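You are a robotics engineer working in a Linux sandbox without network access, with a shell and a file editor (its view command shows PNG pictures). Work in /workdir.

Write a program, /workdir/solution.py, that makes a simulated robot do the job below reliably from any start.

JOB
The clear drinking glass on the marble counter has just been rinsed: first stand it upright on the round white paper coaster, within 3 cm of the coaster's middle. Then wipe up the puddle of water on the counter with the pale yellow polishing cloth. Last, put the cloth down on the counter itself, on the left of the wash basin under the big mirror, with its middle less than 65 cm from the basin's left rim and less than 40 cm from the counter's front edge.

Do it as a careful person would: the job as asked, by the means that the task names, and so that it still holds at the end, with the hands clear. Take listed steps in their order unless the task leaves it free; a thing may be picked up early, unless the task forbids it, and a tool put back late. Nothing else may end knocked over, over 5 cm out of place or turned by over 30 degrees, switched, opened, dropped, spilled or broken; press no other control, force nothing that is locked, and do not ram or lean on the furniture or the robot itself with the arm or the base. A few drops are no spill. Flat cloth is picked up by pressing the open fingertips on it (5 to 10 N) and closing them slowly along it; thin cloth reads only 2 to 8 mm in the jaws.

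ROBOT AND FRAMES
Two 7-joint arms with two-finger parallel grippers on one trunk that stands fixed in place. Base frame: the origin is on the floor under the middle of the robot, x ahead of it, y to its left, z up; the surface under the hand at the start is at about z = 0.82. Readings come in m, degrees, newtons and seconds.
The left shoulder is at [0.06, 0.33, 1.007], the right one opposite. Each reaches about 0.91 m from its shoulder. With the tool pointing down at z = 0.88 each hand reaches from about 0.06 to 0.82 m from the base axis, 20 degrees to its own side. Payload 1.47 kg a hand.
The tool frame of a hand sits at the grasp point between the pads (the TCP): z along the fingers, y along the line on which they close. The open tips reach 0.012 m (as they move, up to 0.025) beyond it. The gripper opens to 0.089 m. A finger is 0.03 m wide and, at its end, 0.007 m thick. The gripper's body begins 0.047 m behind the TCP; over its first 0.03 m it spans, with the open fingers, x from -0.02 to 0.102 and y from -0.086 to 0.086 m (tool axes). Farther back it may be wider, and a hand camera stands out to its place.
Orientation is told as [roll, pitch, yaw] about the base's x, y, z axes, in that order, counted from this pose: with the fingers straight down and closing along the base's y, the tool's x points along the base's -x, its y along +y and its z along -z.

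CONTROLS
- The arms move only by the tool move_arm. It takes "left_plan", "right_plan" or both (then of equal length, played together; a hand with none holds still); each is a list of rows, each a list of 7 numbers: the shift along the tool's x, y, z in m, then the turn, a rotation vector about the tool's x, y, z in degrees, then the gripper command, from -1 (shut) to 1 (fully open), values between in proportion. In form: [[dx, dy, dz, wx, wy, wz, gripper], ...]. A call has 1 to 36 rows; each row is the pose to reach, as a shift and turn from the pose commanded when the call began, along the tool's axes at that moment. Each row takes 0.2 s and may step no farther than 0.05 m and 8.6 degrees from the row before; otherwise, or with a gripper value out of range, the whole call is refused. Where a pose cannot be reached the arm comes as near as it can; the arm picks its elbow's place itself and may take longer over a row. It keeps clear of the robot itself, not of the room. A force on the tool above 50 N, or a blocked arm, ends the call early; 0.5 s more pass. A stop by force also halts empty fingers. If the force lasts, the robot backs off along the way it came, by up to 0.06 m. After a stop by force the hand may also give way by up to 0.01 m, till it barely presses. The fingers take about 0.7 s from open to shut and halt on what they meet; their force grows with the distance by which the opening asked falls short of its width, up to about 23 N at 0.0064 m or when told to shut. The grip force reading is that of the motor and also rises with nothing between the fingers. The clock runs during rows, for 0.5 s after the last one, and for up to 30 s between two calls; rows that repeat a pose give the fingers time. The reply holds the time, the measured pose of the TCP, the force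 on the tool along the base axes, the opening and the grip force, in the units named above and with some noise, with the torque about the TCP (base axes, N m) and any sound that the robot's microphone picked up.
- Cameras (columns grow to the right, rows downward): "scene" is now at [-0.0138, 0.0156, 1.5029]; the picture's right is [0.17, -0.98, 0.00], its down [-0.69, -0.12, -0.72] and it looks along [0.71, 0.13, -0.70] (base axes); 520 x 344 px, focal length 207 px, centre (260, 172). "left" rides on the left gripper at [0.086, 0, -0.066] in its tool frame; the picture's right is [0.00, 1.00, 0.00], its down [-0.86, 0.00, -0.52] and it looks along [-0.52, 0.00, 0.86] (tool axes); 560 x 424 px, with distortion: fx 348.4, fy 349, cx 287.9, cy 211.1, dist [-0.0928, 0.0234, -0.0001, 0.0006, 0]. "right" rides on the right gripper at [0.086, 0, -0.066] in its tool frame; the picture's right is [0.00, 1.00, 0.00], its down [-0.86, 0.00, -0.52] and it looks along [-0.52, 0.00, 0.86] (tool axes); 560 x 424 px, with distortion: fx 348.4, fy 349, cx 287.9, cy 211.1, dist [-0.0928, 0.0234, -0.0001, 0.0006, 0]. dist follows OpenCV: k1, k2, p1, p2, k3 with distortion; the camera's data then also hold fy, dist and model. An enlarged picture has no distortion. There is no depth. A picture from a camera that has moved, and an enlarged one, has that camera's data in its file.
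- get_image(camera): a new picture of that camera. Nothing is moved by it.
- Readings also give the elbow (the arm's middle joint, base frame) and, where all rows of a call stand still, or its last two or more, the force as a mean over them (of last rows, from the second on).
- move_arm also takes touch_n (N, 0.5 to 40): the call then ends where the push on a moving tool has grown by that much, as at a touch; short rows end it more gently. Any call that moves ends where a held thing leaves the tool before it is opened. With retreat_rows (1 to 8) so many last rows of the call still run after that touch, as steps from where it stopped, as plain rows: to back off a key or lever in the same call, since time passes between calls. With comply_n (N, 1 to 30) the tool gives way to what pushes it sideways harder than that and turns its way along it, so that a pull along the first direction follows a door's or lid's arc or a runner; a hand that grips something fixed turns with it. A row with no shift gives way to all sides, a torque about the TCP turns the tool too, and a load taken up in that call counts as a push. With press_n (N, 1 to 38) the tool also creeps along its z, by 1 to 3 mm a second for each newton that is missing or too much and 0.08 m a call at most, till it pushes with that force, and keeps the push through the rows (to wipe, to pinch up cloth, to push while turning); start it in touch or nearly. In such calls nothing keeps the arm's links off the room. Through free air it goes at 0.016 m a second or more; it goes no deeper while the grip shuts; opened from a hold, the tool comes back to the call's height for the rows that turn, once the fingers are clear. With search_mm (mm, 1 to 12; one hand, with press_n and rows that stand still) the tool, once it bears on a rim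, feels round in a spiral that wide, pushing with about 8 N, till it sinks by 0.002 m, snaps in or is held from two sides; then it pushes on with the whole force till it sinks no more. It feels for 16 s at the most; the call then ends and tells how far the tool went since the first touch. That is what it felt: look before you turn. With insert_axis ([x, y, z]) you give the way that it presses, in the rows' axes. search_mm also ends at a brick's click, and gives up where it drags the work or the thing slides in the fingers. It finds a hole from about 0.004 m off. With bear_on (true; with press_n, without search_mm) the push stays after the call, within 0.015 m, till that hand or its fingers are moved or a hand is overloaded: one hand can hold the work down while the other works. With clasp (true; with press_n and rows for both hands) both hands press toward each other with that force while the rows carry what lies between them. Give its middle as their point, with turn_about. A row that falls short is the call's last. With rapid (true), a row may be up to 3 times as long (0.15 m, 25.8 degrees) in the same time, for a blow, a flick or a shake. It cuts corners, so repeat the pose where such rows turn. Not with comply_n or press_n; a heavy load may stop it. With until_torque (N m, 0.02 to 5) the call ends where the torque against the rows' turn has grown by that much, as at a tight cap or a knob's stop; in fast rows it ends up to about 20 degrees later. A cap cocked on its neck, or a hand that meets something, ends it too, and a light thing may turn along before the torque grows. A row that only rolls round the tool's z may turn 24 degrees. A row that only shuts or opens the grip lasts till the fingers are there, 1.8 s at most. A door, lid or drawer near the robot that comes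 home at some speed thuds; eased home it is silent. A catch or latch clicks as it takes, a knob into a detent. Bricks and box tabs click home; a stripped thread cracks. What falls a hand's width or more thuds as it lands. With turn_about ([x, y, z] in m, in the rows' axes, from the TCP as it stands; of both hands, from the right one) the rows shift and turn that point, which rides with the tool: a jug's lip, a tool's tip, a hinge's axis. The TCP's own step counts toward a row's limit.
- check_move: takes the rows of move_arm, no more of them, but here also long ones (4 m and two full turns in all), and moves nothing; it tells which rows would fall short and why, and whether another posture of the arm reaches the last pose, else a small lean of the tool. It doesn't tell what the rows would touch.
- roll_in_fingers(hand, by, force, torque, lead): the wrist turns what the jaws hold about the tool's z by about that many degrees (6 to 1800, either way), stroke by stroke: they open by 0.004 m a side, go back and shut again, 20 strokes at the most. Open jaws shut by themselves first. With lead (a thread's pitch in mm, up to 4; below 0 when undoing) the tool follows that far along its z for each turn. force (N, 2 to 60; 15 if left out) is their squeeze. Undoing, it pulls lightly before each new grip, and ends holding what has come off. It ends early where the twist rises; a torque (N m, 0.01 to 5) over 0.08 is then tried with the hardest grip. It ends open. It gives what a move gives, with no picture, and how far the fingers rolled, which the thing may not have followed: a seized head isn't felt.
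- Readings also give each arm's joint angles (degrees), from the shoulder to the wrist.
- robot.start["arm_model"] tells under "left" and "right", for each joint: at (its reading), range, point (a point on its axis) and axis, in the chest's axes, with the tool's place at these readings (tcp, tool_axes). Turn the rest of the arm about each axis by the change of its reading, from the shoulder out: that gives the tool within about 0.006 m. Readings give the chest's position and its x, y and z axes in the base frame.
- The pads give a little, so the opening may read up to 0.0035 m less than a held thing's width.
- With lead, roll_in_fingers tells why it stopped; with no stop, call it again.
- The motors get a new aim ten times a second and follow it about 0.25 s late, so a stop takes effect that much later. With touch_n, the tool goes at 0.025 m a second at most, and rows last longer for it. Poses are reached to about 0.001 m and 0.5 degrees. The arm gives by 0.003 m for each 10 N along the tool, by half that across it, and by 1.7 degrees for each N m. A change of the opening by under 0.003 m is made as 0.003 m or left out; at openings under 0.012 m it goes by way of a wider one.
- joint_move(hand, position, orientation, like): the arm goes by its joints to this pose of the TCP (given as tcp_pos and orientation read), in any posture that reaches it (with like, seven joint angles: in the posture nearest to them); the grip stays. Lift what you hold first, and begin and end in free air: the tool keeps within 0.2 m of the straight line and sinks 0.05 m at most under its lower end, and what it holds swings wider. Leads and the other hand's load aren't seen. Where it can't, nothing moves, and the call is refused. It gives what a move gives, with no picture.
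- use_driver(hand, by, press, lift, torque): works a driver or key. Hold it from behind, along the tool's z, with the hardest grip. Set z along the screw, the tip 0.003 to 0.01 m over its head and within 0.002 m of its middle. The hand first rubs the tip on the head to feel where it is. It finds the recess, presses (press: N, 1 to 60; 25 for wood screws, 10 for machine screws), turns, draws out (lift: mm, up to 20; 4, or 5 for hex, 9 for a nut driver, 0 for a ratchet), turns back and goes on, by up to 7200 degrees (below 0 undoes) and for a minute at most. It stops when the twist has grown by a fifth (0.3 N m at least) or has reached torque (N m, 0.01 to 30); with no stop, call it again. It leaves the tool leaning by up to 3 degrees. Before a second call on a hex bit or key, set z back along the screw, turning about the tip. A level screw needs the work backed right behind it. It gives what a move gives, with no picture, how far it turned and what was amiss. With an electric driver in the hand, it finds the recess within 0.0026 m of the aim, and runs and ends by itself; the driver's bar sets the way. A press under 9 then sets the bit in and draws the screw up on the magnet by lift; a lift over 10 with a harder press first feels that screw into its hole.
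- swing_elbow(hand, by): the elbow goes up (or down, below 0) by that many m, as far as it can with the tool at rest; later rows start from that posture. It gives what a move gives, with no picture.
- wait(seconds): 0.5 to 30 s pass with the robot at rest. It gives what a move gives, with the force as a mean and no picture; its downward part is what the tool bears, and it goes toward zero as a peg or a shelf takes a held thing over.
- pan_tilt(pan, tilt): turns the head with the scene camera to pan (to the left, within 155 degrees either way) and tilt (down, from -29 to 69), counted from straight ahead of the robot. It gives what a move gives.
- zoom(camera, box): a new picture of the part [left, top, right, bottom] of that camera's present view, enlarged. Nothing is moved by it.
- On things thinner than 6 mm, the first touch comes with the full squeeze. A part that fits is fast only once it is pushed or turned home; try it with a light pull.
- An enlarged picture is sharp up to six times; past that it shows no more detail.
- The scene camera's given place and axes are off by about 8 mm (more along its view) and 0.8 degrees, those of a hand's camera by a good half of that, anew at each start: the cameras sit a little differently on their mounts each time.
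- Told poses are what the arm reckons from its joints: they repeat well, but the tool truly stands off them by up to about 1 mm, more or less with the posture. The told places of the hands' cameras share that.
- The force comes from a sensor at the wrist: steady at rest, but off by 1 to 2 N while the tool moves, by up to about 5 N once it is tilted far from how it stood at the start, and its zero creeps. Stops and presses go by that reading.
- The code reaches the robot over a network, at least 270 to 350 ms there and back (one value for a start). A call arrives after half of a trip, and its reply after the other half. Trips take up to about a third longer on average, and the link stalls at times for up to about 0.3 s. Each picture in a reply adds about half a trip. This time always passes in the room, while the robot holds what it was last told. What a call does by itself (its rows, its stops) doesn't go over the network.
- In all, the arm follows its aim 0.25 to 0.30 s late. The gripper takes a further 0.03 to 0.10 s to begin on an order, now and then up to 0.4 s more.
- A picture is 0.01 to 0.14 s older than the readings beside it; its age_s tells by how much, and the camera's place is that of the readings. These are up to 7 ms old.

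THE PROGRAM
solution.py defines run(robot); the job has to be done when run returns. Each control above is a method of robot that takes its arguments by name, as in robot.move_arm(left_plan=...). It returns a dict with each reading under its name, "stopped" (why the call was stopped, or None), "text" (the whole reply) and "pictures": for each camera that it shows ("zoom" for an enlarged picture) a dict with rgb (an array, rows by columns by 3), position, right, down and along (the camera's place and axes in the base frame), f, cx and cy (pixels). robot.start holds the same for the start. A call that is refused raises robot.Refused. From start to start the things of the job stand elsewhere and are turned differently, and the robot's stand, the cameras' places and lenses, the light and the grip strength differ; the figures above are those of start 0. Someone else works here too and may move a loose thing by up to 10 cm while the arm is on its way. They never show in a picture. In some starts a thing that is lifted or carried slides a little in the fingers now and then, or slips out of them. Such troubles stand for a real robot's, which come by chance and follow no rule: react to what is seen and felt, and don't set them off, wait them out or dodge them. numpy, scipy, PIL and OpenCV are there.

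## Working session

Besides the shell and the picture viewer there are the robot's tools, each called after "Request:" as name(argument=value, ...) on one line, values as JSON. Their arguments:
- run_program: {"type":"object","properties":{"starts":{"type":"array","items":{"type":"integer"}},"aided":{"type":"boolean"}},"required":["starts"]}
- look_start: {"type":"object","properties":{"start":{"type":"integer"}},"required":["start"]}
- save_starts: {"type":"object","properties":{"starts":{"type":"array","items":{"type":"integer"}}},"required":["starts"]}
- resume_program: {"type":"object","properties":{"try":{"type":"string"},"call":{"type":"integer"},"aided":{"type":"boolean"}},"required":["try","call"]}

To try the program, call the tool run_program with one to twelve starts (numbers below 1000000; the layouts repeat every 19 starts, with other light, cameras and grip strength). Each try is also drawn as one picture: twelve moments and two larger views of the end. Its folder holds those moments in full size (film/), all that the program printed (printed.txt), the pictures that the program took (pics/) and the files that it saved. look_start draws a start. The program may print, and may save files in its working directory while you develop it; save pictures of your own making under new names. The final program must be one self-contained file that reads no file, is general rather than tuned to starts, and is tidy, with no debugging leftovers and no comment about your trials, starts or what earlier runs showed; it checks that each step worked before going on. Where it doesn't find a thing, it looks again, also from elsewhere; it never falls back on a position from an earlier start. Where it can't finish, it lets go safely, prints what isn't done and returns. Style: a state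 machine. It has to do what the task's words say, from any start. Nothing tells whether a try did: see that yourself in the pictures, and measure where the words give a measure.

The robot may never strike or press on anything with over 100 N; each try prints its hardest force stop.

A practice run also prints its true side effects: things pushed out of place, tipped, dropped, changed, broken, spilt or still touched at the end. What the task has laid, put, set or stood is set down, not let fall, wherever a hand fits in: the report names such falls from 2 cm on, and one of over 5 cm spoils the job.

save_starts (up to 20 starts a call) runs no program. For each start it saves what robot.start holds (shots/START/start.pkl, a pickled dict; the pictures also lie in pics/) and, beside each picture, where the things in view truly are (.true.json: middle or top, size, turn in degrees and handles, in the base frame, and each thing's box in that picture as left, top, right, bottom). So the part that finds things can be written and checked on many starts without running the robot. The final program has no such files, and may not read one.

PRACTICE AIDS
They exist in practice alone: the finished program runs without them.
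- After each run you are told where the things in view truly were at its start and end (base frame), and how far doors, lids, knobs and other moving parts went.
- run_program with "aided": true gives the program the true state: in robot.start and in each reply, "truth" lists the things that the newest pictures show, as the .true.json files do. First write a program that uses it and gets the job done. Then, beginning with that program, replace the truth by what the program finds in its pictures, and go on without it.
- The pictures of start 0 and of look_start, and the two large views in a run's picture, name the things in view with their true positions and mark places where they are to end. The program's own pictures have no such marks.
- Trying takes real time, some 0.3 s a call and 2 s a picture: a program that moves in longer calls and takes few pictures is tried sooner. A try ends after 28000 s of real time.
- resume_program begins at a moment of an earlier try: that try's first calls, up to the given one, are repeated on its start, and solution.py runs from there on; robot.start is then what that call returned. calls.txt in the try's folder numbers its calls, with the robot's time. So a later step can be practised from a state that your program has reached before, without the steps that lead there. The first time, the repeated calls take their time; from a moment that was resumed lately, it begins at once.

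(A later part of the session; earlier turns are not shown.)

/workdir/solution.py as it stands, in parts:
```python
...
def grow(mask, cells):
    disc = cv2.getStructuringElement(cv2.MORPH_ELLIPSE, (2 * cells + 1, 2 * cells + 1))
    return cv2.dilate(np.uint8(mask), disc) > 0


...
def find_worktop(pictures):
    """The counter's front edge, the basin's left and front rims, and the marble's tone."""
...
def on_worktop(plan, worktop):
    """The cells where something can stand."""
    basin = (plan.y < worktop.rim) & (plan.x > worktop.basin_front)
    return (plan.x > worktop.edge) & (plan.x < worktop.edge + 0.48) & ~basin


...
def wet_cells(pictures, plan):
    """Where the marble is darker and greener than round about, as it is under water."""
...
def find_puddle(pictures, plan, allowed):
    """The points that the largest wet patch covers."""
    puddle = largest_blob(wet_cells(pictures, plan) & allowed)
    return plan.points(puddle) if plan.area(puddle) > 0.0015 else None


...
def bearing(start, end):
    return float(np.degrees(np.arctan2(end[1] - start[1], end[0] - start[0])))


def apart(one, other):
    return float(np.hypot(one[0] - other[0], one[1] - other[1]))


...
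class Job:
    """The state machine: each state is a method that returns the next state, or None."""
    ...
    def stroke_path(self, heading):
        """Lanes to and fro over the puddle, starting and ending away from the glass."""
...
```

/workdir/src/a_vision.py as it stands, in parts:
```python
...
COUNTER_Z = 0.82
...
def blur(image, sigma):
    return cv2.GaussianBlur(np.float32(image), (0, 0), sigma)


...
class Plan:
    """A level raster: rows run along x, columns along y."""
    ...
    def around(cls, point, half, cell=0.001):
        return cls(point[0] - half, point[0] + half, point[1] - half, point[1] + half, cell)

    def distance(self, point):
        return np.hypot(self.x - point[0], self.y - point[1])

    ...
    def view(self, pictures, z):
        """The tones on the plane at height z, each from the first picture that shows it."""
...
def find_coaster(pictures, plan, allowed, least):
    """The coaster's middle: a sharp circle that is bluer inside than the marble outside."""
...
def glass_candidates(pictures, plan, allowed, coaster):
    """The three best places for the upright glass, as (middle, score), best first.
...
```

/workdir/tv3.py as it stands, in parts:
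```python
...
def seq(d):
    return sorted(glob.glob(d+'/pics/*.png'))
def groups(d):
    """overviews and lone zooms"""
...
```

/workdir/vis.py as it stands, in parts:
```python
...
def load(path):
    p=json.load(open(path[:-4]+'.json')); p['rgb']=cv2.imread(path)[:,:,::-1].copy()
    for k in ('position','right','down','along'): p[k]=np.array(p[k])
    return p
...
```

```bash
cd /workdir && ls runs/ | tail -30; cat runs/011_start26/printed.txt; grep -v '^   ' runs/011_start26/trace.txt; ls runs/011_start26/pics | grep png | tr '\n' ' '; cat tv3.py; cat vis.py
```

```text
007_start5
008_start5
009_start10
009_start11
009_start12
009_start13
009_start14
009_start15
009_start16
009_start2
009_start6
009_start7
009_start8
009_start9
010_start13
010_start17
010_start18
010_start5
011_start19
011_start20
011_start21
011_start22
011_start23
011_start25
011_start26
011_start27
011_start29
011_start30
011_start31
011_start35
The hand camera does not show the glass on the coaster; looking again.
After wiping, 2% of the puddle's outline shows.
The cloth lies 0.14 m from the rim and 0.19 m from the edge.
The glass stands off the coaster's middle.
All done.
unfold glass None coaster None cloth None
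survey glass None coaster None cloth None
sight_coaster glass None coaster [0.643 0.146] cloth None
sight_glass glass None coaster [0.635 0.162] cloth None
grasp_glass glass [ 0.564 -0.226] coaster [0.635 0.162] cloth None
carry_glass glass [ 0.569 -0.22 ] coaster [0.635 0.162] cloth None
set_glass glass [0.635 0.162] coaster [0.636 0.161] cloth None
check_glass glass [0.635 0.162] coaster [0.636 0.161] cloth None
survey glass [0.635 0.162] coaster [0.636 0.161] cloth None
sight_puddle glass [0.635 0.162] coaster [0.645 0.145] cloth None
sight_cloth glass [0.635 0.162] coaster [0.645 0.145] cloth None
pinch_cloth glass [0.635 0.162] coaster [0.645 0.145] cloth [ 0.813 -0.101  0.925]
wipe glass [0.635 0.162] coaster [0.645 0.145] cloth [ 0.813 -0.101  0.925]
check_dry glass [0.635 0.162] coaster [0.645 0.145] cloth [ 0.813 -0.101  0.925]
lay_cloth glass [0.635 0.162] coaster [0.645 0.145] cloth [ 0.813 -0.101  0.925]
check_cloth glass [0.635 0.162] coaster [0.645 0.145] cloth [ 0.813 -0.101  0.925]
review glass [0.635 0.162] coaster [0.645 0.145] cloth [ 0.813 -0.101  0.925]
check_glass glass [0.635 0.162] coaster [0.645 0.145] cloth [ 0.813 -0.101  0.925]
grasp_glass glass [0.636 0.172] coaster [0.645 0.145] cloth [ 0.813 -0.101  0.925]
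carry_glass glass [0.648 0.167] coaster [0.645 0.145] cloth [ 0.813 -0.101  0.925]
carry_glass glass [0.645 0.145] coaster [0.647 0.162] cloth [ 0.813 -0.101  0.925]
set_glass glass [0.647 0.162] coaster [0.647 0.162] cloth [ 0.813 -0.101  0.925]
check_glass glass [0.647 0.162] coaster [0.647 0.162] cloth [ 0.813 -0.101  0.925]
000_left.png 000_right.png 000_scene.png 004_scene.png 005_zoom.png 006_zoom.png 007_zoom.png 008_zoom.png 009_zoom.png 010_zoom.png 013_right.png 015_right.png 018_right.png 029_right.png 036_right.png 040_scene.png 041_zoom.png 042_zoom.png 043_zoom.png 044_zoom.png 045_zoom.png 046_zoom.png 047_scene.png 048_zoom.png 049_zoom.png 050_zoom.png 051_zoom.png 052_zoom.png 053_zoom.png 056_right.png 058_right.png 061_right.png 083_zoom.png 092_scene.png 093_zoom.png 094_zoom.png 095_zoom.png 096_zoom.png 097_zoom.png 098_zoom.png 101_right.png 106_left.png 113_left.png 115_left.png 121_left.png import sys,glob; sys.path.insert(0,'src')
import importlib, a_vision as V
from a_vision import *
from vis import load
def seq(d):
    return sorted(glob.glob(d+'/pics/*.png'))
def groups(d):
    """overviews and lone zooms"""
    F=seq(d); ov=[]; lone=[]; i=3
    while i<len(F):
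        if F[i].endswith('scene.png'): ov.append([load(f) for f in F[i+1:i+7]]+[load(F[i])]); i+=7
        else:
            if F[i].endswith('zoom.png'): lone.append(load(F[i]))
            i+=1
    return ov,lone
if __name__=='__main__':
    rows=[]
    for d in sys.argv[1:]:
        ov,lone=groups(d); W=find_worktop(ov[1]); pl=Plan(0.2,0.9,-0.55,0.6,0.002)
        P=find_puddle(ov[1],pl,on_worktop(pl,W)&(pl.y<W.rim+0.4)); m=P.mean(0); q=Plan.around(m,0.14,0.002); f=Plan.around(m,0.14,0.001)
        row=[]
        for pics in (ov[1],[lone[0]],[lone[-1]],ov[2]):
            t,s=f.view(pics,0.82); t=blur(t-np.median(t[s],0),1.0)
            im=cv2.cvtColor(np.clip(150+t[...,0]*500,0,255).astype(np.uint8),cv2.COLOR_GRAY2BGR)
            w=cv2.resize(np.uint8(wet_cells(pics,q)),im.shape[1::-1],interpolation=0)>0; im[grow(w,1)&~w]=(0,0,255)
            row.append(im[::-1,::-1])
            if len(row)==2: row.append(cv2.cvtColor(np.clip(128+t[...,1]*2000,0,255).astype(np.uint8),cv2.COLOR_GRAY2BGR)[::-1,::-1])
        rows.append(np.hstack([r[:280,:280] for r in row]))
    cv2.imwrite('tmp/o3.png',np.vstack(rows))
import numpy as np, cv2, json
def load(path):
    p=json.load(open(path[:-4]+'.json')); p['rgb']=cv2.imread(path)[:,:,::-1].copy()
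    for k in ('position','right','down','along'): p[k]=np.array(p[k])
    return p
def project(pic,P):
    d=np.asarray(P,float)-pic['position']
    z=np.maximum(d@pic['along'],1e-3); x=d@pic['right']/z; y=d@pic['down']/z
    if pic.get('dist') is not None:
        k1,k2,p1,p2,k3=pic['dist']; r2=np.minimum(x*x+y*y,2.0); s=1+r2*(k1+r2*(k2+r2*k3))
        x,y=x*s+2*p1*x*y+p2*(r2+2*x*x),y*s+p1*(r2+2*y*y)+2*p2*x*y
    return np.stack([pic['cx']+pic['f']*x,pic['cy']+pic.get('fy',pic['f'])*y],-1)
def ortho(pic,x0,x1,y0,y1,z,res):
    X,Y=np.meshgrid(np.arange(x1,x0,-res),np.arange(y1,y0,-res),indexing='ij')
    uv=project(pic,np.stack([X,Y,np.full_like(X,z)],-1)).astype(np.float32)
    return cv2.remap(pic['rgb'],uv[...,0],uv[...,1],cv2.INTER_CUBIC)
def grid(im,x1,y1,res,step=0.05):
    im=im.copy()
    for x in np.arange(np.floor(x1/step)*step,x1-im.shape[0]*res,-step):
        r=int(round((x1-x)/res)); im[r,::4]=(0,255,0); cv2.putText(im,f'{x:.2f}',(2,r-2),0,0.35,(0,255,0))
    for y in np.arange(np.floor(y1/step)*step,y1-im.shape[1]*res,-step):
        c=min(int(round((y1-y)/res)),im.shape[1]-1); im[::4,c]=(0,255,0); cv2.putText(im,f'{y:.2f}',(c+2,10),0,0.35,(0,255,0))
    return im
```

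View /workdir/runs/011_start26/pics/036_right.png

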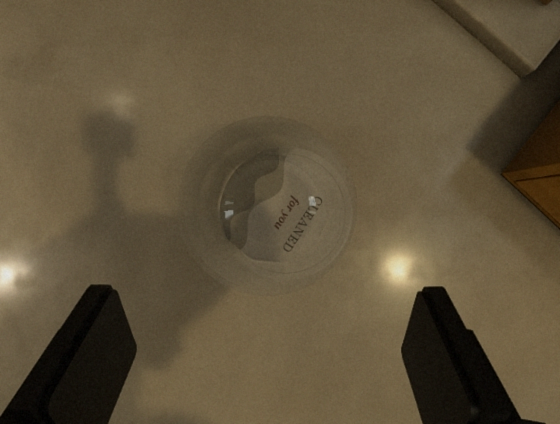

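```bash
cd /workdir && cat > tv6.py <<'E'
import sys,glob,re,os; sys.path.insert(0,'src')
from a_vision import *
from vis import load
from tv3 import groups,seq
def info(d):
    T=open(d+'/trace.txt').read()
    m=re.search(r'^check_glass glass \[(.*?)\] coaster \[(.*?)\]',T,re.M)
    return np.array(m.group(1).split(),float),np.array(m.group(2).split(),float)
def checkpic(d):
    F=seq(d); idx=[i for i,f in enumerate(F) if f.endswith('scene.png')]
    return load(F[idx[2]-1])
if __name__=='__main__':
  for d in sys.argv[1:]:
    g,c=info(d); p=checkpic(d)
    plan=Plan.around(c,0.15); al=plan.distance(c)<0.09
    cand=glass_candidates([p],plan,al,c)
    cand2=glass_candidates([p],plan,al,None)
    s=d+' hand %.3f %.3f off %.3f | unblanked %.3f %.3f off %.3f'%(cand[0][1],cand[1][1],np.linalg.norm(cand[0][0]-c),cand2[0][1],cand2[1][1],np.linalg.norm(cand2[0][0]-c))
    ov,lone=groups(d)
    for o in ov[1:]:
        plan=Plan.around(g,0.12)
        co=find_coaster(o,plan,plan.distance(g)<0.05,0.0)
        ok=find_coaster(o,plan,plan.distance(g)<0.05,0.3) is not None
        plan=Plan.around(co,0.14); cand=glass_candidates(o,plan,plan.distance(co)<0.08,co)
        s+=' | %s %.3f %.3f off %.3f'%(ok,cand[0][1],cand[1][1],np.linalg.norm(cand[0][0]-co))
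    print(s)
E
python3 tv6.py runs/010_* runs/011_*
```

```text
runs/010_start13 hand 0.161 0.060 off 0.004 | unblanked 0.302 0.134 off 0.009 | True 0.149 0.102 off 0.005 | True 0.173 0.101 off 0.007
runs/010_start17 hand 0.234 0.065 off 0.006 | unblanked 0.424 0.148 off 0.008 | True 0.192 0.085 off 0.009 | True 0.234 0.084 off 0.008 | True 0.164 0.075 off 0.009
runs/010_start18 hand 0.264 0.062 off 0.003 | unblanked 0.402 0.187 off 0.009 | True 0.155 0.055 off 0.007 | True 0.158 0.061 off 0.007
runs/010_start5 hand 0.330 0.082 off 0.006 | unblanked 0.488 0.149 off 0.008 | True 0.147 0.049 off 0.006 | True 0.140 0.052 off 0.007
runs/011_start19 hand 0.262 0.071 off 0.006 | unblanked 0.396 0.178 off 0.011 | True 0.147 0.094 off 0.010 | True 0.137 0.108 off 0.008
runs/011_start20 hand 0.139 0.087 off 0.000 | unblanked 0.258 0.136 off 0.011 | True 0.123 0.109 off 0.003 | True 0.114 0.107 off 0.064
runs/011_start21 hand 0.281 0.064 off 0.005 | unblanked 0.359 0.120 off 0.004 | True 0.232 0.073 off 0.006 | True 0.213 0.077 off 0.006
runs/011_start22 hand 0.197 0.080 off 0.003 | unblanked 0.235 0.141 off 0.009 | True 0.181 0.073 off 0.008 | True 0.176 0.072 off 0.009
runs/011_start23 hand 0.160 0.043 off 0.002 | unblanked 0.246 0.071 off 0.003 | True 0.100 0.057 off 0.002 | True 0.104 0.047 off 0.001
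runs/011_start25 hand 0.256 0.110 off 0.006 | unblanked 0.346 0.113 off 0.006 | True 0.165 0.087 off 0.006 | True 0.142 0.095 off 0.021
runs/011_start26 hand 0.095 0.065 off 0.001 | unblanked 0.174 0.119 off 0.009 | True 0.163 0.112 off 0.012 | True 0.179 0.105 off 0.012 | True 0.170 0.134 off 0.011
runs/011_start27 hand 0.221 0.053 off 0.001 | unblanked 0.353 0.094 off 0.003 | True 0.114 0.055 off 0.001 | True 0.124 0.061 off 0.001
runs/011_start29 hand 0.240 0.065 off 0.004 | unblanked 0.380 0.129 off 0.009 | True 0.208 0.082 off 0.006 | True 0.219 0.078 off 0.005
runs/011_start30 hand 0.223 0.048 off 0.006 | unblanked 0.313 0.101 off 0.004 | True 0.156 0.053 off 0.007 | True 0.156 0.058 off 0.009
runs/011_start31 hand 0.164 0.068 off 0.001 | unblanked 0.200 0.079 off 0.001 | True 0.171 0.132 off 0.022 | True 0.157 0.132 off 0.021
runs/011_start35 hand 0.161 0.105 off 0.002 | unblanked 0.305 0.211 off 0.013 | True 0.140 0.067 off 0.007 | True 0.149 0.070 off 0.007
```

```bash
cd /workdir && cat > tv7.py <<'E'
import sys,glob,re,os; sys.path.insert(0,'src')
import a_vision as V
from a_vision import *
from vis import load
from tv3 import groups,seq
from tv6 import info,checkpic
def cscore(p,plan,al):
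    keep={}
    pk=Plan.peak
    def spy(self,score): keep['s']=score; return pk(self,score)
    Plan.peak=spy; m=find_coaster([p],plan,al,0.0); Plan.peak=pk
    s=keep['s']; return m,s.max(),(s*(plan.distance(m)>0.012)).max()
def unchanged(a,b,plan,mask):
    L=[plan.view(p,COUNTER_Z)[0][...,0] for p in (a,b)]
    o,n=[(blur(l,1.0)-blur(l,4.0))[mask] for l in L]
    return float(o@n/np.sqrt((o@o)*(n@n)))
for d in sys.argv[1:]:
    g,c=info(d); p=checkpic(d)
    plan=Plan.around(c,0.2)
    m,s,s2=cscore(p,plan,plan.distance(c)<0.14)
    ov,lone=groups(d)
    q=Plan.around(g,0.1,0.002); mk=q.distance(g)<0.07
    print(d,'coaster under glass %.2f second %.2f off'%(s,s2),(m-c).round(3),' unchanged %.2f'%unchanged(ov[-2],ov[-1],q,mk),' vs bare %.2f'%unchanged(ov[0],ov[1],q,mk))
E
python3 tv7.py runs/010_* runs/011_*
```

```text
runs/010_start13 coaster under glass 0.51 second 0.30 off [0.    0.001]  unchanged 0.99  vs bare 0.89
runs/010_start17 coaster under glass 0.62 second 0.40 off [0.    0.001]  unchanged 0.74  vs bare 0.89
runs/010_start18 coaster under glass 0.59 second 0.39 off [0.    0.002]  unchanged 0.99  vs bare 0.85
runs/010_start5 coaster under glass 0.49 second 0.40 off [0.003 0.   ]  unchanged 0.98  vs bare 0.84
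runs/011_start19 coaster under glass 0.54 second 0.37 off [-0.001  0.   ]  unchanged 0.99  vs bare 0.73
runs/011_start20 coaster under glass 0.50 second 0.27 off [0.    0.001]  unchanged 0.99  vs bare 0.88
runs/011_start21 coaster under glass 0.50 second 0.36 off [ 0.    -0.002]  unchanged 0.99  vs bare 0.85
runs/011_start22 coaster under glass 0.30 second 0.28 off [-0.001  0.   ]  unchanged 1.00  vs bare 0.86
runs/011_start23 coaster under glass 0.43 second 0.27 off [0. 0.]  unchanged 0.98  vs bare 0.77
runs/011_start25 coaster under glass 0.52 second 0.37 off [-0.001 -0.002]  unchanged 0.99  vs bare 0.71
runs/011_start26 coaster under glass 0.43 second 0.26 off [-0.001  0.   ]  unchanged 0.98  vs bare 0.72
runs/011_start27 coaster under glass 0.54 second 0.32 off [0.    0.001]  unchanged 0.99  vs bare 0.86
runs/011_start29 coaster under glass 0.45 second 0.33 off [ 0.001 -0.004]  unchanged 0.99  vs bare 0.69
runs/011_start30 coaster under glass 0.45 second 0.31 off [0. 0.]  unchanged 0.99  vs bare 0.92
runs/011_start31 coaster under glass 0.40 second 0.23 off [-0.001  0.   ]  unchanged 0.99  vs bare 0.69
runs/011_start35 coaster under glass 0.52 second 0.30 off [-0.001  0.001]  unchanged 0.98  vs bare 0.89
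```

```bash
cd /workdir && cat dry.py; cat > tv8.py <<'E'
import sys,glob,re; sys.path.insert(0,'.')
import solution as S
from solution import *
from tv3 import groups
from tv6 import info
tiles=[]
for d in sys.argv[1:]:
    g,c=info(d); ov,lone=groups(d); W=find_worktop(ov[-2]); pl=Plan(0.2,0.9,-0.55,0.6,0.002)
    P=find_puddle(ov[-2],pl,on_worktop(pl,W)&(pl.distance(g)>0.075)); m=P.mean(0)
    j=Job.__new__(Job); j.puddle=P; j.glass=g
    out=bearing([0.06,-0.33],m); h=float(np.clip(bearing(g,m),out-125,out+125)); path=j.stroke_path(h)
    f=Plan.around(m,0.15,0.0006)
    t,s=f.view(ov[-1],0.82); t=blur(t-np.median(t[s],0),1.5)
    im=cv2.cvtColor(np.clip(150+t[...,0]*500,0,255).astype(np.uint8),cv2.COLOR_GRAY2BGR)
    px=lambda p:(int((p[1]-f.y[0,0])/f.cell),int((p[0]-f.x[0,0])/f.cell))
    mk=np.zeros(im.shape[:2],np.uint8)
    for p in P: cv2.circle(mk,px(p),2,1,-1)
    im[grow(mk>0,1)&~(mk>0)]=(0,0,255)
    for a,b in zip(path,path[1:]): cv2.line(im,px(a),px(b),(255,0,0),1)
    cv2.circle(im,px(path[0]),4,(0,255,0),-1); cv2.circle(im,px(g),int(0.043/f.cell),(0,255,255),1)
    im=im[::-1,::-1].copy(); cv2.putText(im,d[5:]+' h%.0f d%.2f'%(h,apart(g,m)),(5,15),0,0.5,(0,128,0)); tiles.append(im[:500,:500])
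while len(tiles)%3: tiles.append(tiles[0]*0)
cv2.imwrite('tmp/path.png',np.vstack([np.hstack(tiles[i:i+3]) for i in range(0,len(tiles),3)]))
E
python3 tv8.py runs/011_start20 runs/011_start25 runs/011_start27 runs/011_start19 runs/011_start31 runs/011_start35
```

```text
from tv3 import *
tiles=[]
for d in sys.argv[1:]:
    ov,lone=groups(d); W=find_worktop(ov[0]); pl=Plan(0.2,0.9,-0.55,0.6,0.002)
    P=find_puddle(ov[0],pl,on_worktop(pl,W)&(pl.y<W.rim+0.4)); f=Plan.around(P.mean(0),0.13,0.001)
    t,s=f.view(ov[-1],0.82); t=blur(t-np.median(t[s],0),0.8)
    im=cv2.cvtColor(np.clip(150+t[...,0]*600,0,255).astype(np.uint8),cv2.COLOR_GRAY2BGR)[::-1,::-1][:260,:260].copy()
    cv2.putText(im,d.split('start')[1],(3,14),0,0.5,(0,0,255)); tiles.append(im)
while len(tiles)%6: tiles.append(tiles[0]*0)
cv2.imwrite('tmp/dry.png',np.vstack([np.hstack(tiles[i:i+6]) for i in range(0,len(tiles),6)]))
```

View /workdir/tmp/path.png

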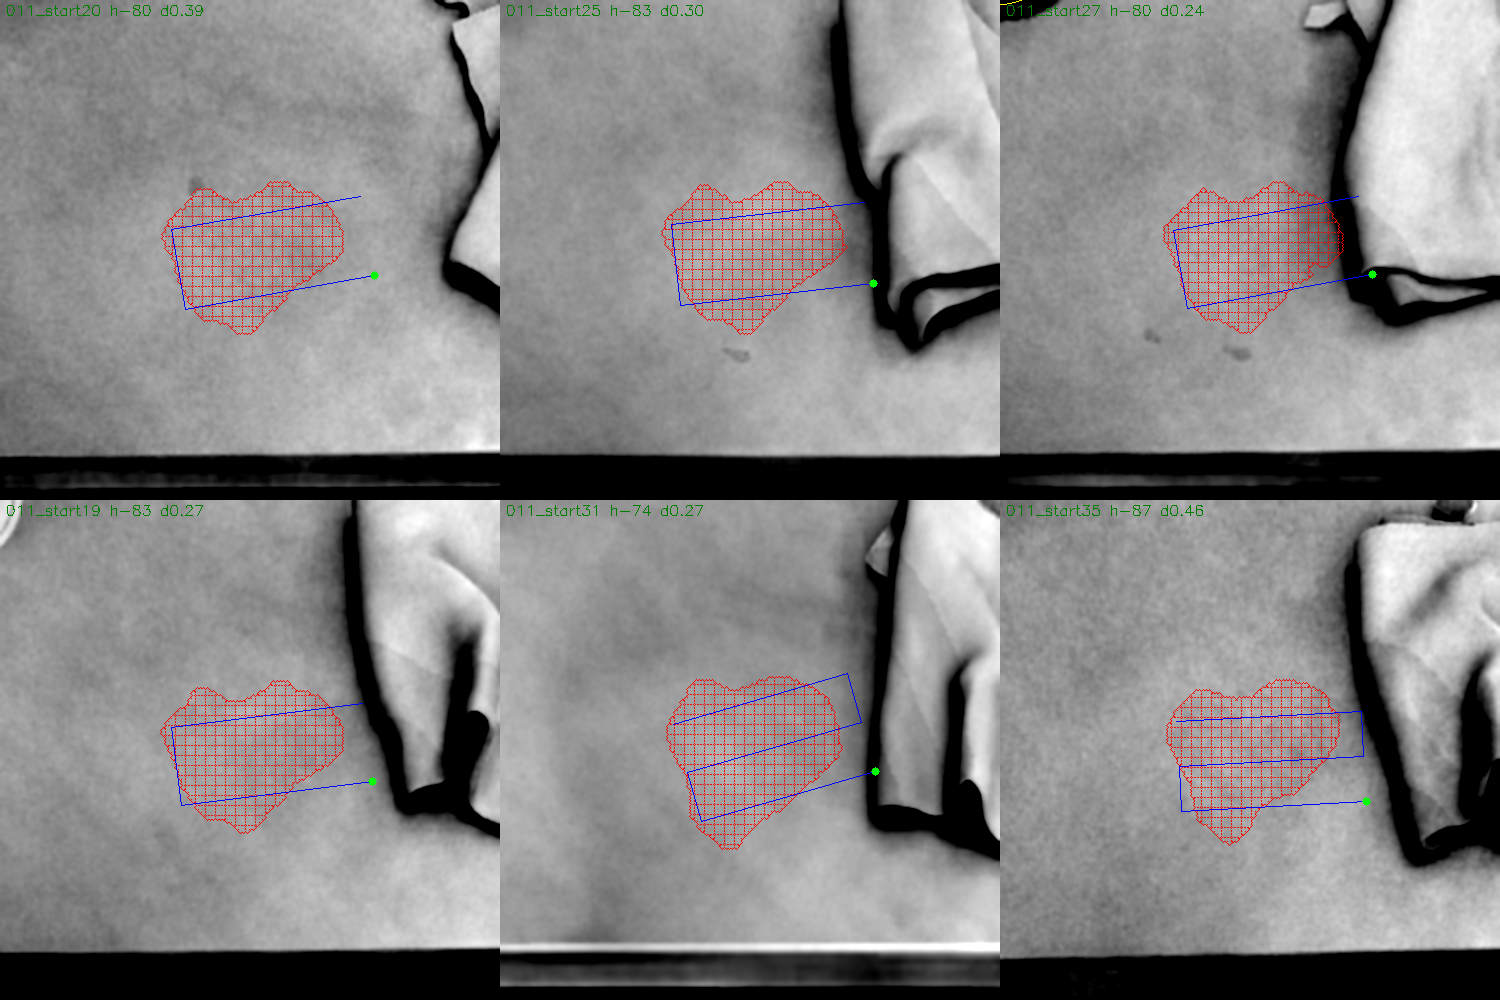

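```bash
cd /workdir && cat > tv9.py <<'E'
import sys,glob,re; sys.path.insert(0,'.')
from solution import *
from tv3 import groups,seq
from tv6 import info
from vis import load
tiles=[]
for d in sys.argv[1:]:
    g,c=info(d); ov,lone=groups(d); W=find_worktop(ov[-2]); pl=Plan(0.2,0.9,-0.55,0.6,0.002)
    P=find_puddle(ov[-2],pl,on_worktop(pl,W)&(pl.distance(g)>0.075)); m=P.mean(0)
    f=Plan.around(m,0.15,0.0006); q=Plan.around(m,0.15,0.002)
    t,s=f.view(ov[-2],0.82); t=blur(t-np.median(t[s],0),1.5)
    im=cv2.cvtColor(np.clip(150+t[...,0]*500,0,255).astype(np.uint8),cv2.COLOR_GRAY2BGR)
    w=cv2.resize(np.uint8(wet_cells(ov[-2],q)),im.shape[1::-1],interpolation=0)>0; im[grow(w,1)&~w]=(0,0,255)
    im=im[::-1,::-1].copy(); cv2.putText(im,d[5:],(5,15),0,0.5,(0,128,0)); tiles.append(im[:500,:500])
while len(tiles)%3: tiles.append(tiles[0]*0)
cv2.imwrite('tmp/path.png',np.vstack([np.hstack(tiles[i:i+3]) for i in range(0,len(tiles),3)]))
E
python3 tv9.py runs/011_start20 runs/011_start25 runs/011_start27 runs/011_start19 runs/011_start31 runs/011_start35
```

```text
(no output)
```

View /workdir/tmp/path.png

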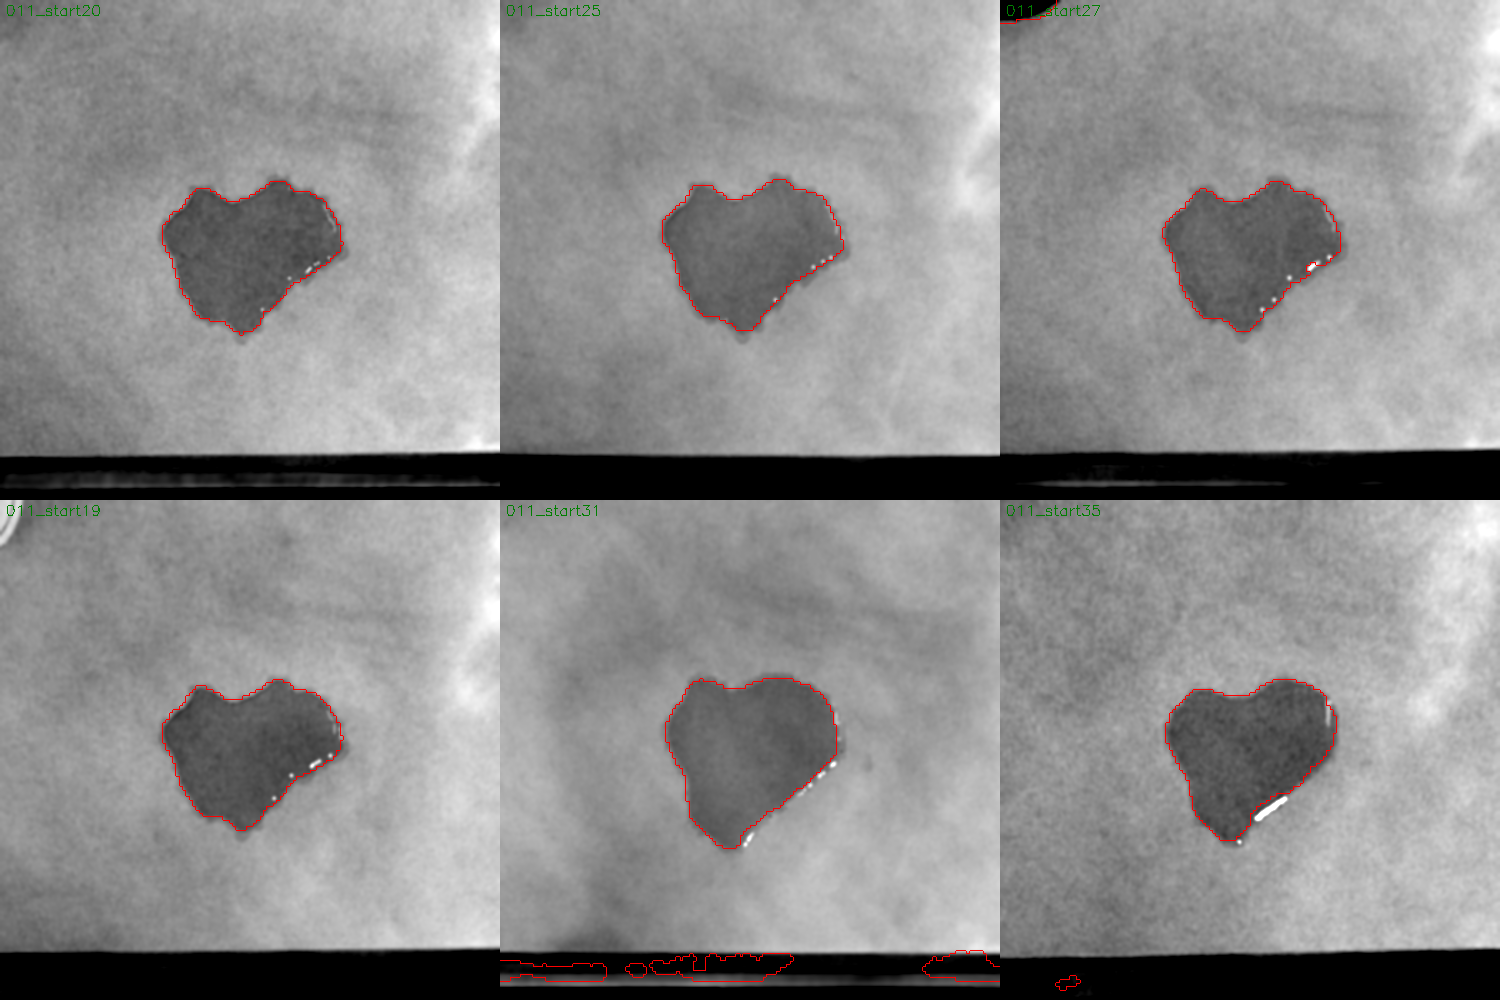

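```bash
cd /workdir && for d in runs/011_*; do echo "$d glass: $(awk '/^grasp_glass/{f=1} /^carry_glass/{f=0} f&&/ op /{for(i=1;i<=NF;i++) if($i=="op") printf "%s/%s ",$(i+1),$(i+2)}' $d/trace.txt | cut -d' ' -f3-9)"; echo "      cloth: $(awk '/^pinch_cloth/{f=1} /^check_cloth/{f=0} f&&/ op /{for(i=1;i<=NF;i++) if($i=="op") printf "%s/%s ",$(i+1),$(i+2)}' $d/trace.txt| cut -d' ' -f4-22)"; done
```

```text
runs/011_start19 glass: 0.0195/0.1 0.0084/27.6 0.0084/28.2 
      cloth: 0.0141/2.5 0.0076/19.7 0.0076/19.1 0.0071/18.1 0.0071/18.9 0.0071/18.2 0.0071/17.9 0.0071/18.6 0.0071/18.6 0.0071/18.6 0.0071/18.5 0.0071/18.6 0.0071/18.3 0.0071/18.3 0.0071/18.4 0.0664/0.0 0.0664/0.2 
runs/011_start20 glass: 0.0204/0.0 0.008/27.6 0.0076/28.5 
      cloth: 0.014/1.6 0.008/27.3 0.0076/26.2 0.0069/24.5 0.0069/24.0 0.0069/24.0 0.0069/23.9 0.0069/24.0 0.0069/24.0 0.0069/24.5 0.0069/24.6 0.0069/24.2 0.0069/24.2 0.0069/24.6 0.0069/24.3 0.0664/0.0 0.0664/0.0 
runs/011_start21 glass: 0.0197/0.1 0.0095/27.9 0.0095/28.0 
      cloth: 0.0139/2.6 0.0082/26.1 0.0075/25.2 0.0068/23.7 0.0068/24.0 0.0068/23.8 0.0068/23.4 0.0068/22.6 0.0068/23.7 0.0068/23.8 0.0068/23.3 0.0068/24.1 0.0068/23.8 0.0068/23.8 0.0068/23.5 0.0663/0.0 0.0663/0.1 
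runs/011_start22 glass: 0.0201/0.0 0.0084/28.1 0.0084/28.0 
      cloth: 0.0155/1.5 0.0081/25.0 0.0077/22.6 0.0071/21.6 0.0071/21.4 0.0071/21.0 0.0071/21.7 0.0071/21.8 0.0071/21.9 0.0071/21.5 0.0071/21.6 0.0071/21.7 0.0071/21.6 0.0071/21.8 0.0071/21.8 0.0667/0.1 0.0667/0.0 
runs/011_start23 glass: 0.0483/0.0 0.0483/0.0 0.0195/0.1 0.0075/28.1 0.0075/27.7 
      cloth: 0.0144/1.4 0.0084/11.1 0.0081/10.2 0.0081/9.5 0.0081/9.5 0.0081/9.5 0.0081/9.6 0.0081/9.4 0.0081/10.0 0.0081/9.6 0.0081/9.2 0.0081/8.6 0.0081/9.1 0.0081/9.7 0.0081/9.4 0.0663/0.0 0.0663/0.1 
runs/011_start25 glass: 0.0201/0.1 0.0109/27.9 0.0104/28.0 
      cloth: 0.0148/1.9 0.0083/12.7 0.008/11.6 0.0077/10.6 0.0077/10.7 0.0077/10.8 0.0077/10.6 0.0077/10.9 0.0077/11.2 0.0077/10.6 0.0077/11.3 0.008/11.9 0.008/11.6 0.008/11.7 0.008/11.6 0.0668/0.1 0.0668/0.1 
runs/011_start26 glass: 0.0195/0.4 0.0105/28.1 0.0105/27.1 0.0889/0.1 0.0889/0.1 0.0491/0.1 0.0491/0.1
      cloth: 0.0148/2.0 0.0086/10.7 0.0082/9.8 0.0082/9.3 0.0082/9.4 0.0082/9.7 0.0082/9.7 0.0082/9.6 0.0082/9.9 0.0082/9.4 0.0082/9.4 0.0082/10.3 0.0082/10.3 0.0082/10.3 0.0082/10.1 0.0671/0.2 0.0671/0.1 
runs/011_start27 glass: 0.0199/0.2 0.0082/21.5 0.0082/21.8 
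      cloth: 0.014/2.5 0.0082/20.6 0.0082/20.6 0.007/18.6 0.007/19.3 0.007/19.4 0.007/19.4 0.007/19.7 0.007/19.2 0.007/19.1 0.007/19.4 0.0074/20.0 0.0074/19.8 0.0074/19.8 0.0074/19.6 0.0667/0.1 0.0667/0.0 
runs/011_start29 glass: 0.0196/0.0 0.0095/28.2 0.0095/27.7 
      cloth: 0.0143/1.8 0.0084/23.9 0.0084/23.2 0.0073/19.4 0.0073/20.2 0.0073/20.4 0.0073/20.3 0.0073/19.9 0.0073/20.3 0.0073/20.1 0.0073/19.8 0.0073/20.5 0.0073/20.2 0.0073/20.6 0.0073/20.6 0.0661/0.1 0.0661/0.1 
runs/011_start30 glass: 0.0205/0.1 0.0081/25.6 0.0076/25.1 
      cloth: 0.0159/1.8 0.0084/20.9 0.0084/20.5 0.0073/17.5 0.0073/17.8 0.0073/17.3 0.0073/18.0 0.0073/17.3 0.0073/17.8 0.0073/17.6 0.0073/17.8 0.0073/18.3 0.0073/17.8 0.0073/18.3 0.0073/17.8 0.0667/0.0 0.0667/0.1 
runs/011_start31 glass: 0.0484/0.1 0.0484/0.1 0.0196/0.1 0.008/27.8 0.0076/27.4 
      cloth: 0.0144/1.9 0.0076/22.9 0.0076/23.3 0.0072/21.9 0.0072/21.1 0.0072/22.0 0.0072/21.3 0.0072/21.7 0.0072/21.9 0.0072/21.4 0.0072/21.4 0.0072/21.8 0.0072/21.3 0.0072/21.9 0.0072/22.2 0.0672/0.0 0.0672/0.0 
runs/011_start35 glass: 0.0201/0.0 0.0081/19.3 0.0081/20.4 
      cloth: 0.0155/1.7 0.0077/18.8 0.0077/18.9 0.0071/17.5 0.0071/18.0 0.0071/18.2 0.0071/18.1 0.0071/17.9 0.0071/17.6 0.0071/17.6 0.0071/17.7 0.0077/18.6 0.0077/18.4 0.0077/18.1 0.0077/18.0 0.0673/0.0 0.0673/0.1 
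```

```bash
cd /workdir && cat > tv10.py <<'E'
import sys,glob,re,os; sys.path.insert(0,'src')
from a_vision import *
from tv3 import groups,seq
from tv6 import info,checkpic
def kept(a,b,plan,mask,s=(0.7,2.0)):
    L=[plan.view(p,COUNTER_Z)[0][...,0] for p in (a,b)]
    o,n=[(blur(l,s[0])-blur(l,s[1]))[mask] for l in L]
    return float(o@n/(o@o)), float(o@n/np.sqrt((o@o)*(n@n)))
for d in sys.argv[1:]:
    g,c=info(d); ov,lone=groups(d)
    q=Plan.around(g,0.1,0.002); mk=q.distance(g)<0.07
    print(d,'unchanged %.2f %.2f'%kept(ov[-2],ov[-1],q,mk),' vs bare %.2f %.2f'%kept(ov[1],ov[0],q,mk),'| wide unchanged %.2f %.2f'%kept(ov[-2],ov[-1],q,mk,(1,4)),' vs bare %.2f %.2f'%kept(ov[1],ov[0],q,mk,(1,4)))
E
python3 tv10.py runs/010_* runs/011_*; sed -n 25,45p runs/011_start26/calls.txt | cut -c1-150; grep -n . runs/011_start23/calls.txt | sed -n 52,68p | cut -c1-170
```

```text
runs/010_start13 unchanged 1.00 0.98  vs bare 0.88 0.89 | wide unchanged 1.01 0.99  vs bare 0.92 0.89
runs/010_start17 unchanged 0.46 0.44  vs bare 0.94 0.90 | wide unchanged 0.77 0.74  vs bare 0.95 0.89
runs/010_start18 unchanged 1.00 0.99  vs bare 0.89 0.86 | wide unchanged 1.00 0.99  vs bare 0.94 0.85
runs/010_start5 unchanged 0.97 0.95  vs bare 0.87 0.83 | wide unchanged 0.99 0.98  vs bare 0.86 0.84
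runs/011_start19 unchanged 0.97 0.97  vs bare 0.65 0.71 | wide unchanged 0.99 0.99  vs bare 0.74 0.73
runs/011_start20 unchanged 0.96 0.97  vs bare 0.87 0.88 | wide unchanged 0.98 0.99  vs bare 0.87 0.88
runs/011_start21 unchanged 0.98 0.98  vs bare 0.85 0.86 | wide unchanged 0.99 0.99  vs bare 0.85 0.85
runs/011_start22 unchanged 0.97 0.99  vs bare 0.92 0.87 | wide unchanged 0.98 1.00  vs bare 0.93 0.86
runs/011_start23 unchanged 0.94 0.95  vs bare 0.78 0.77 | wide unchanged 0.97 0.98  vs bare 0.84 0.77
runs/011_start25 unchanged 0.96 0.98  vs bare 0.55 0.68 | wide unchanged 0.98 0.99  vs bare 0.60 0.71
runs/011_start26 unchanged 0.98 0.97  vs bare 0.54 0.60 | wide unchanged 0.99 0.98  vs bare 0.70 0.72
runs/011_start27 unchanged 0.97 0.97  vs bare 0.75 0.82 | wide unchanged 0.99 0.99  vs bare 0.80 0.86
runs/011_start29 unchanged 1.00 0.99  vs bare 0.47 0.63 | wide unchanged 1.00 0.99  vs bare 0.56 0.69
runs/011_start30 unchanged 0.96 0.98  vs bare 0.91 0.92 | wide unchanged 0.98 0.99  vs bare 0.93 0.92
runs/011_start31 unchanged 0.98 0.98  vs bare 0.59 0.68 | wide unchanged 0.99 0.99  vs bare 0.66 0.69
runs/011_start35 unchanged 0.93 0.95  vs bare 0.88 0.87 | wide unchanged 0.98 0.98  vs bare 0.91 0.89
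25 44.4 s move_arm
26 47.2 s move_arm
27 48.8 s move_arm
28 50.9 s move_arm
29 51.2 s get_image
30 52.9 s pan_tilt
31 58.2 s move_arm
32 58.5 s get_image
33 59.0 s zoom
34 59.5 s zoom
35 60.0 s zoom
36 60.4 s zoom
37 60.9 s zoom
38 61.4 s zoom
39 63.5 s get_image
40 64.0 s zoom
41 64.5 s zoom
42 65.0 s zoom
43 65.5 s zoom
44 65.9 s zoom
45 66.4 s zoom
52:52 107.4 s move_arm
53:53 110.3 s move_arm
54:54 112.5 s move_arm
55:55 119.1 s move_arm
56:56 125.6 s move_arm
57:57 132.1 s move_arm
58:58 138.6 s move_arm
59:59 141.6 s move_arm
60:60 144.7 s move_arm
61:61 145.1 s zoom
62:62 146.4 s move_arm
63:63 149.4 s move_arm
64:64 151.8 s move_arm
65:65 156.2 s move_arm
66:66 158.3 s move_arm
67:67 161.8 s move_arm
68:68 162.2 s get_image
```

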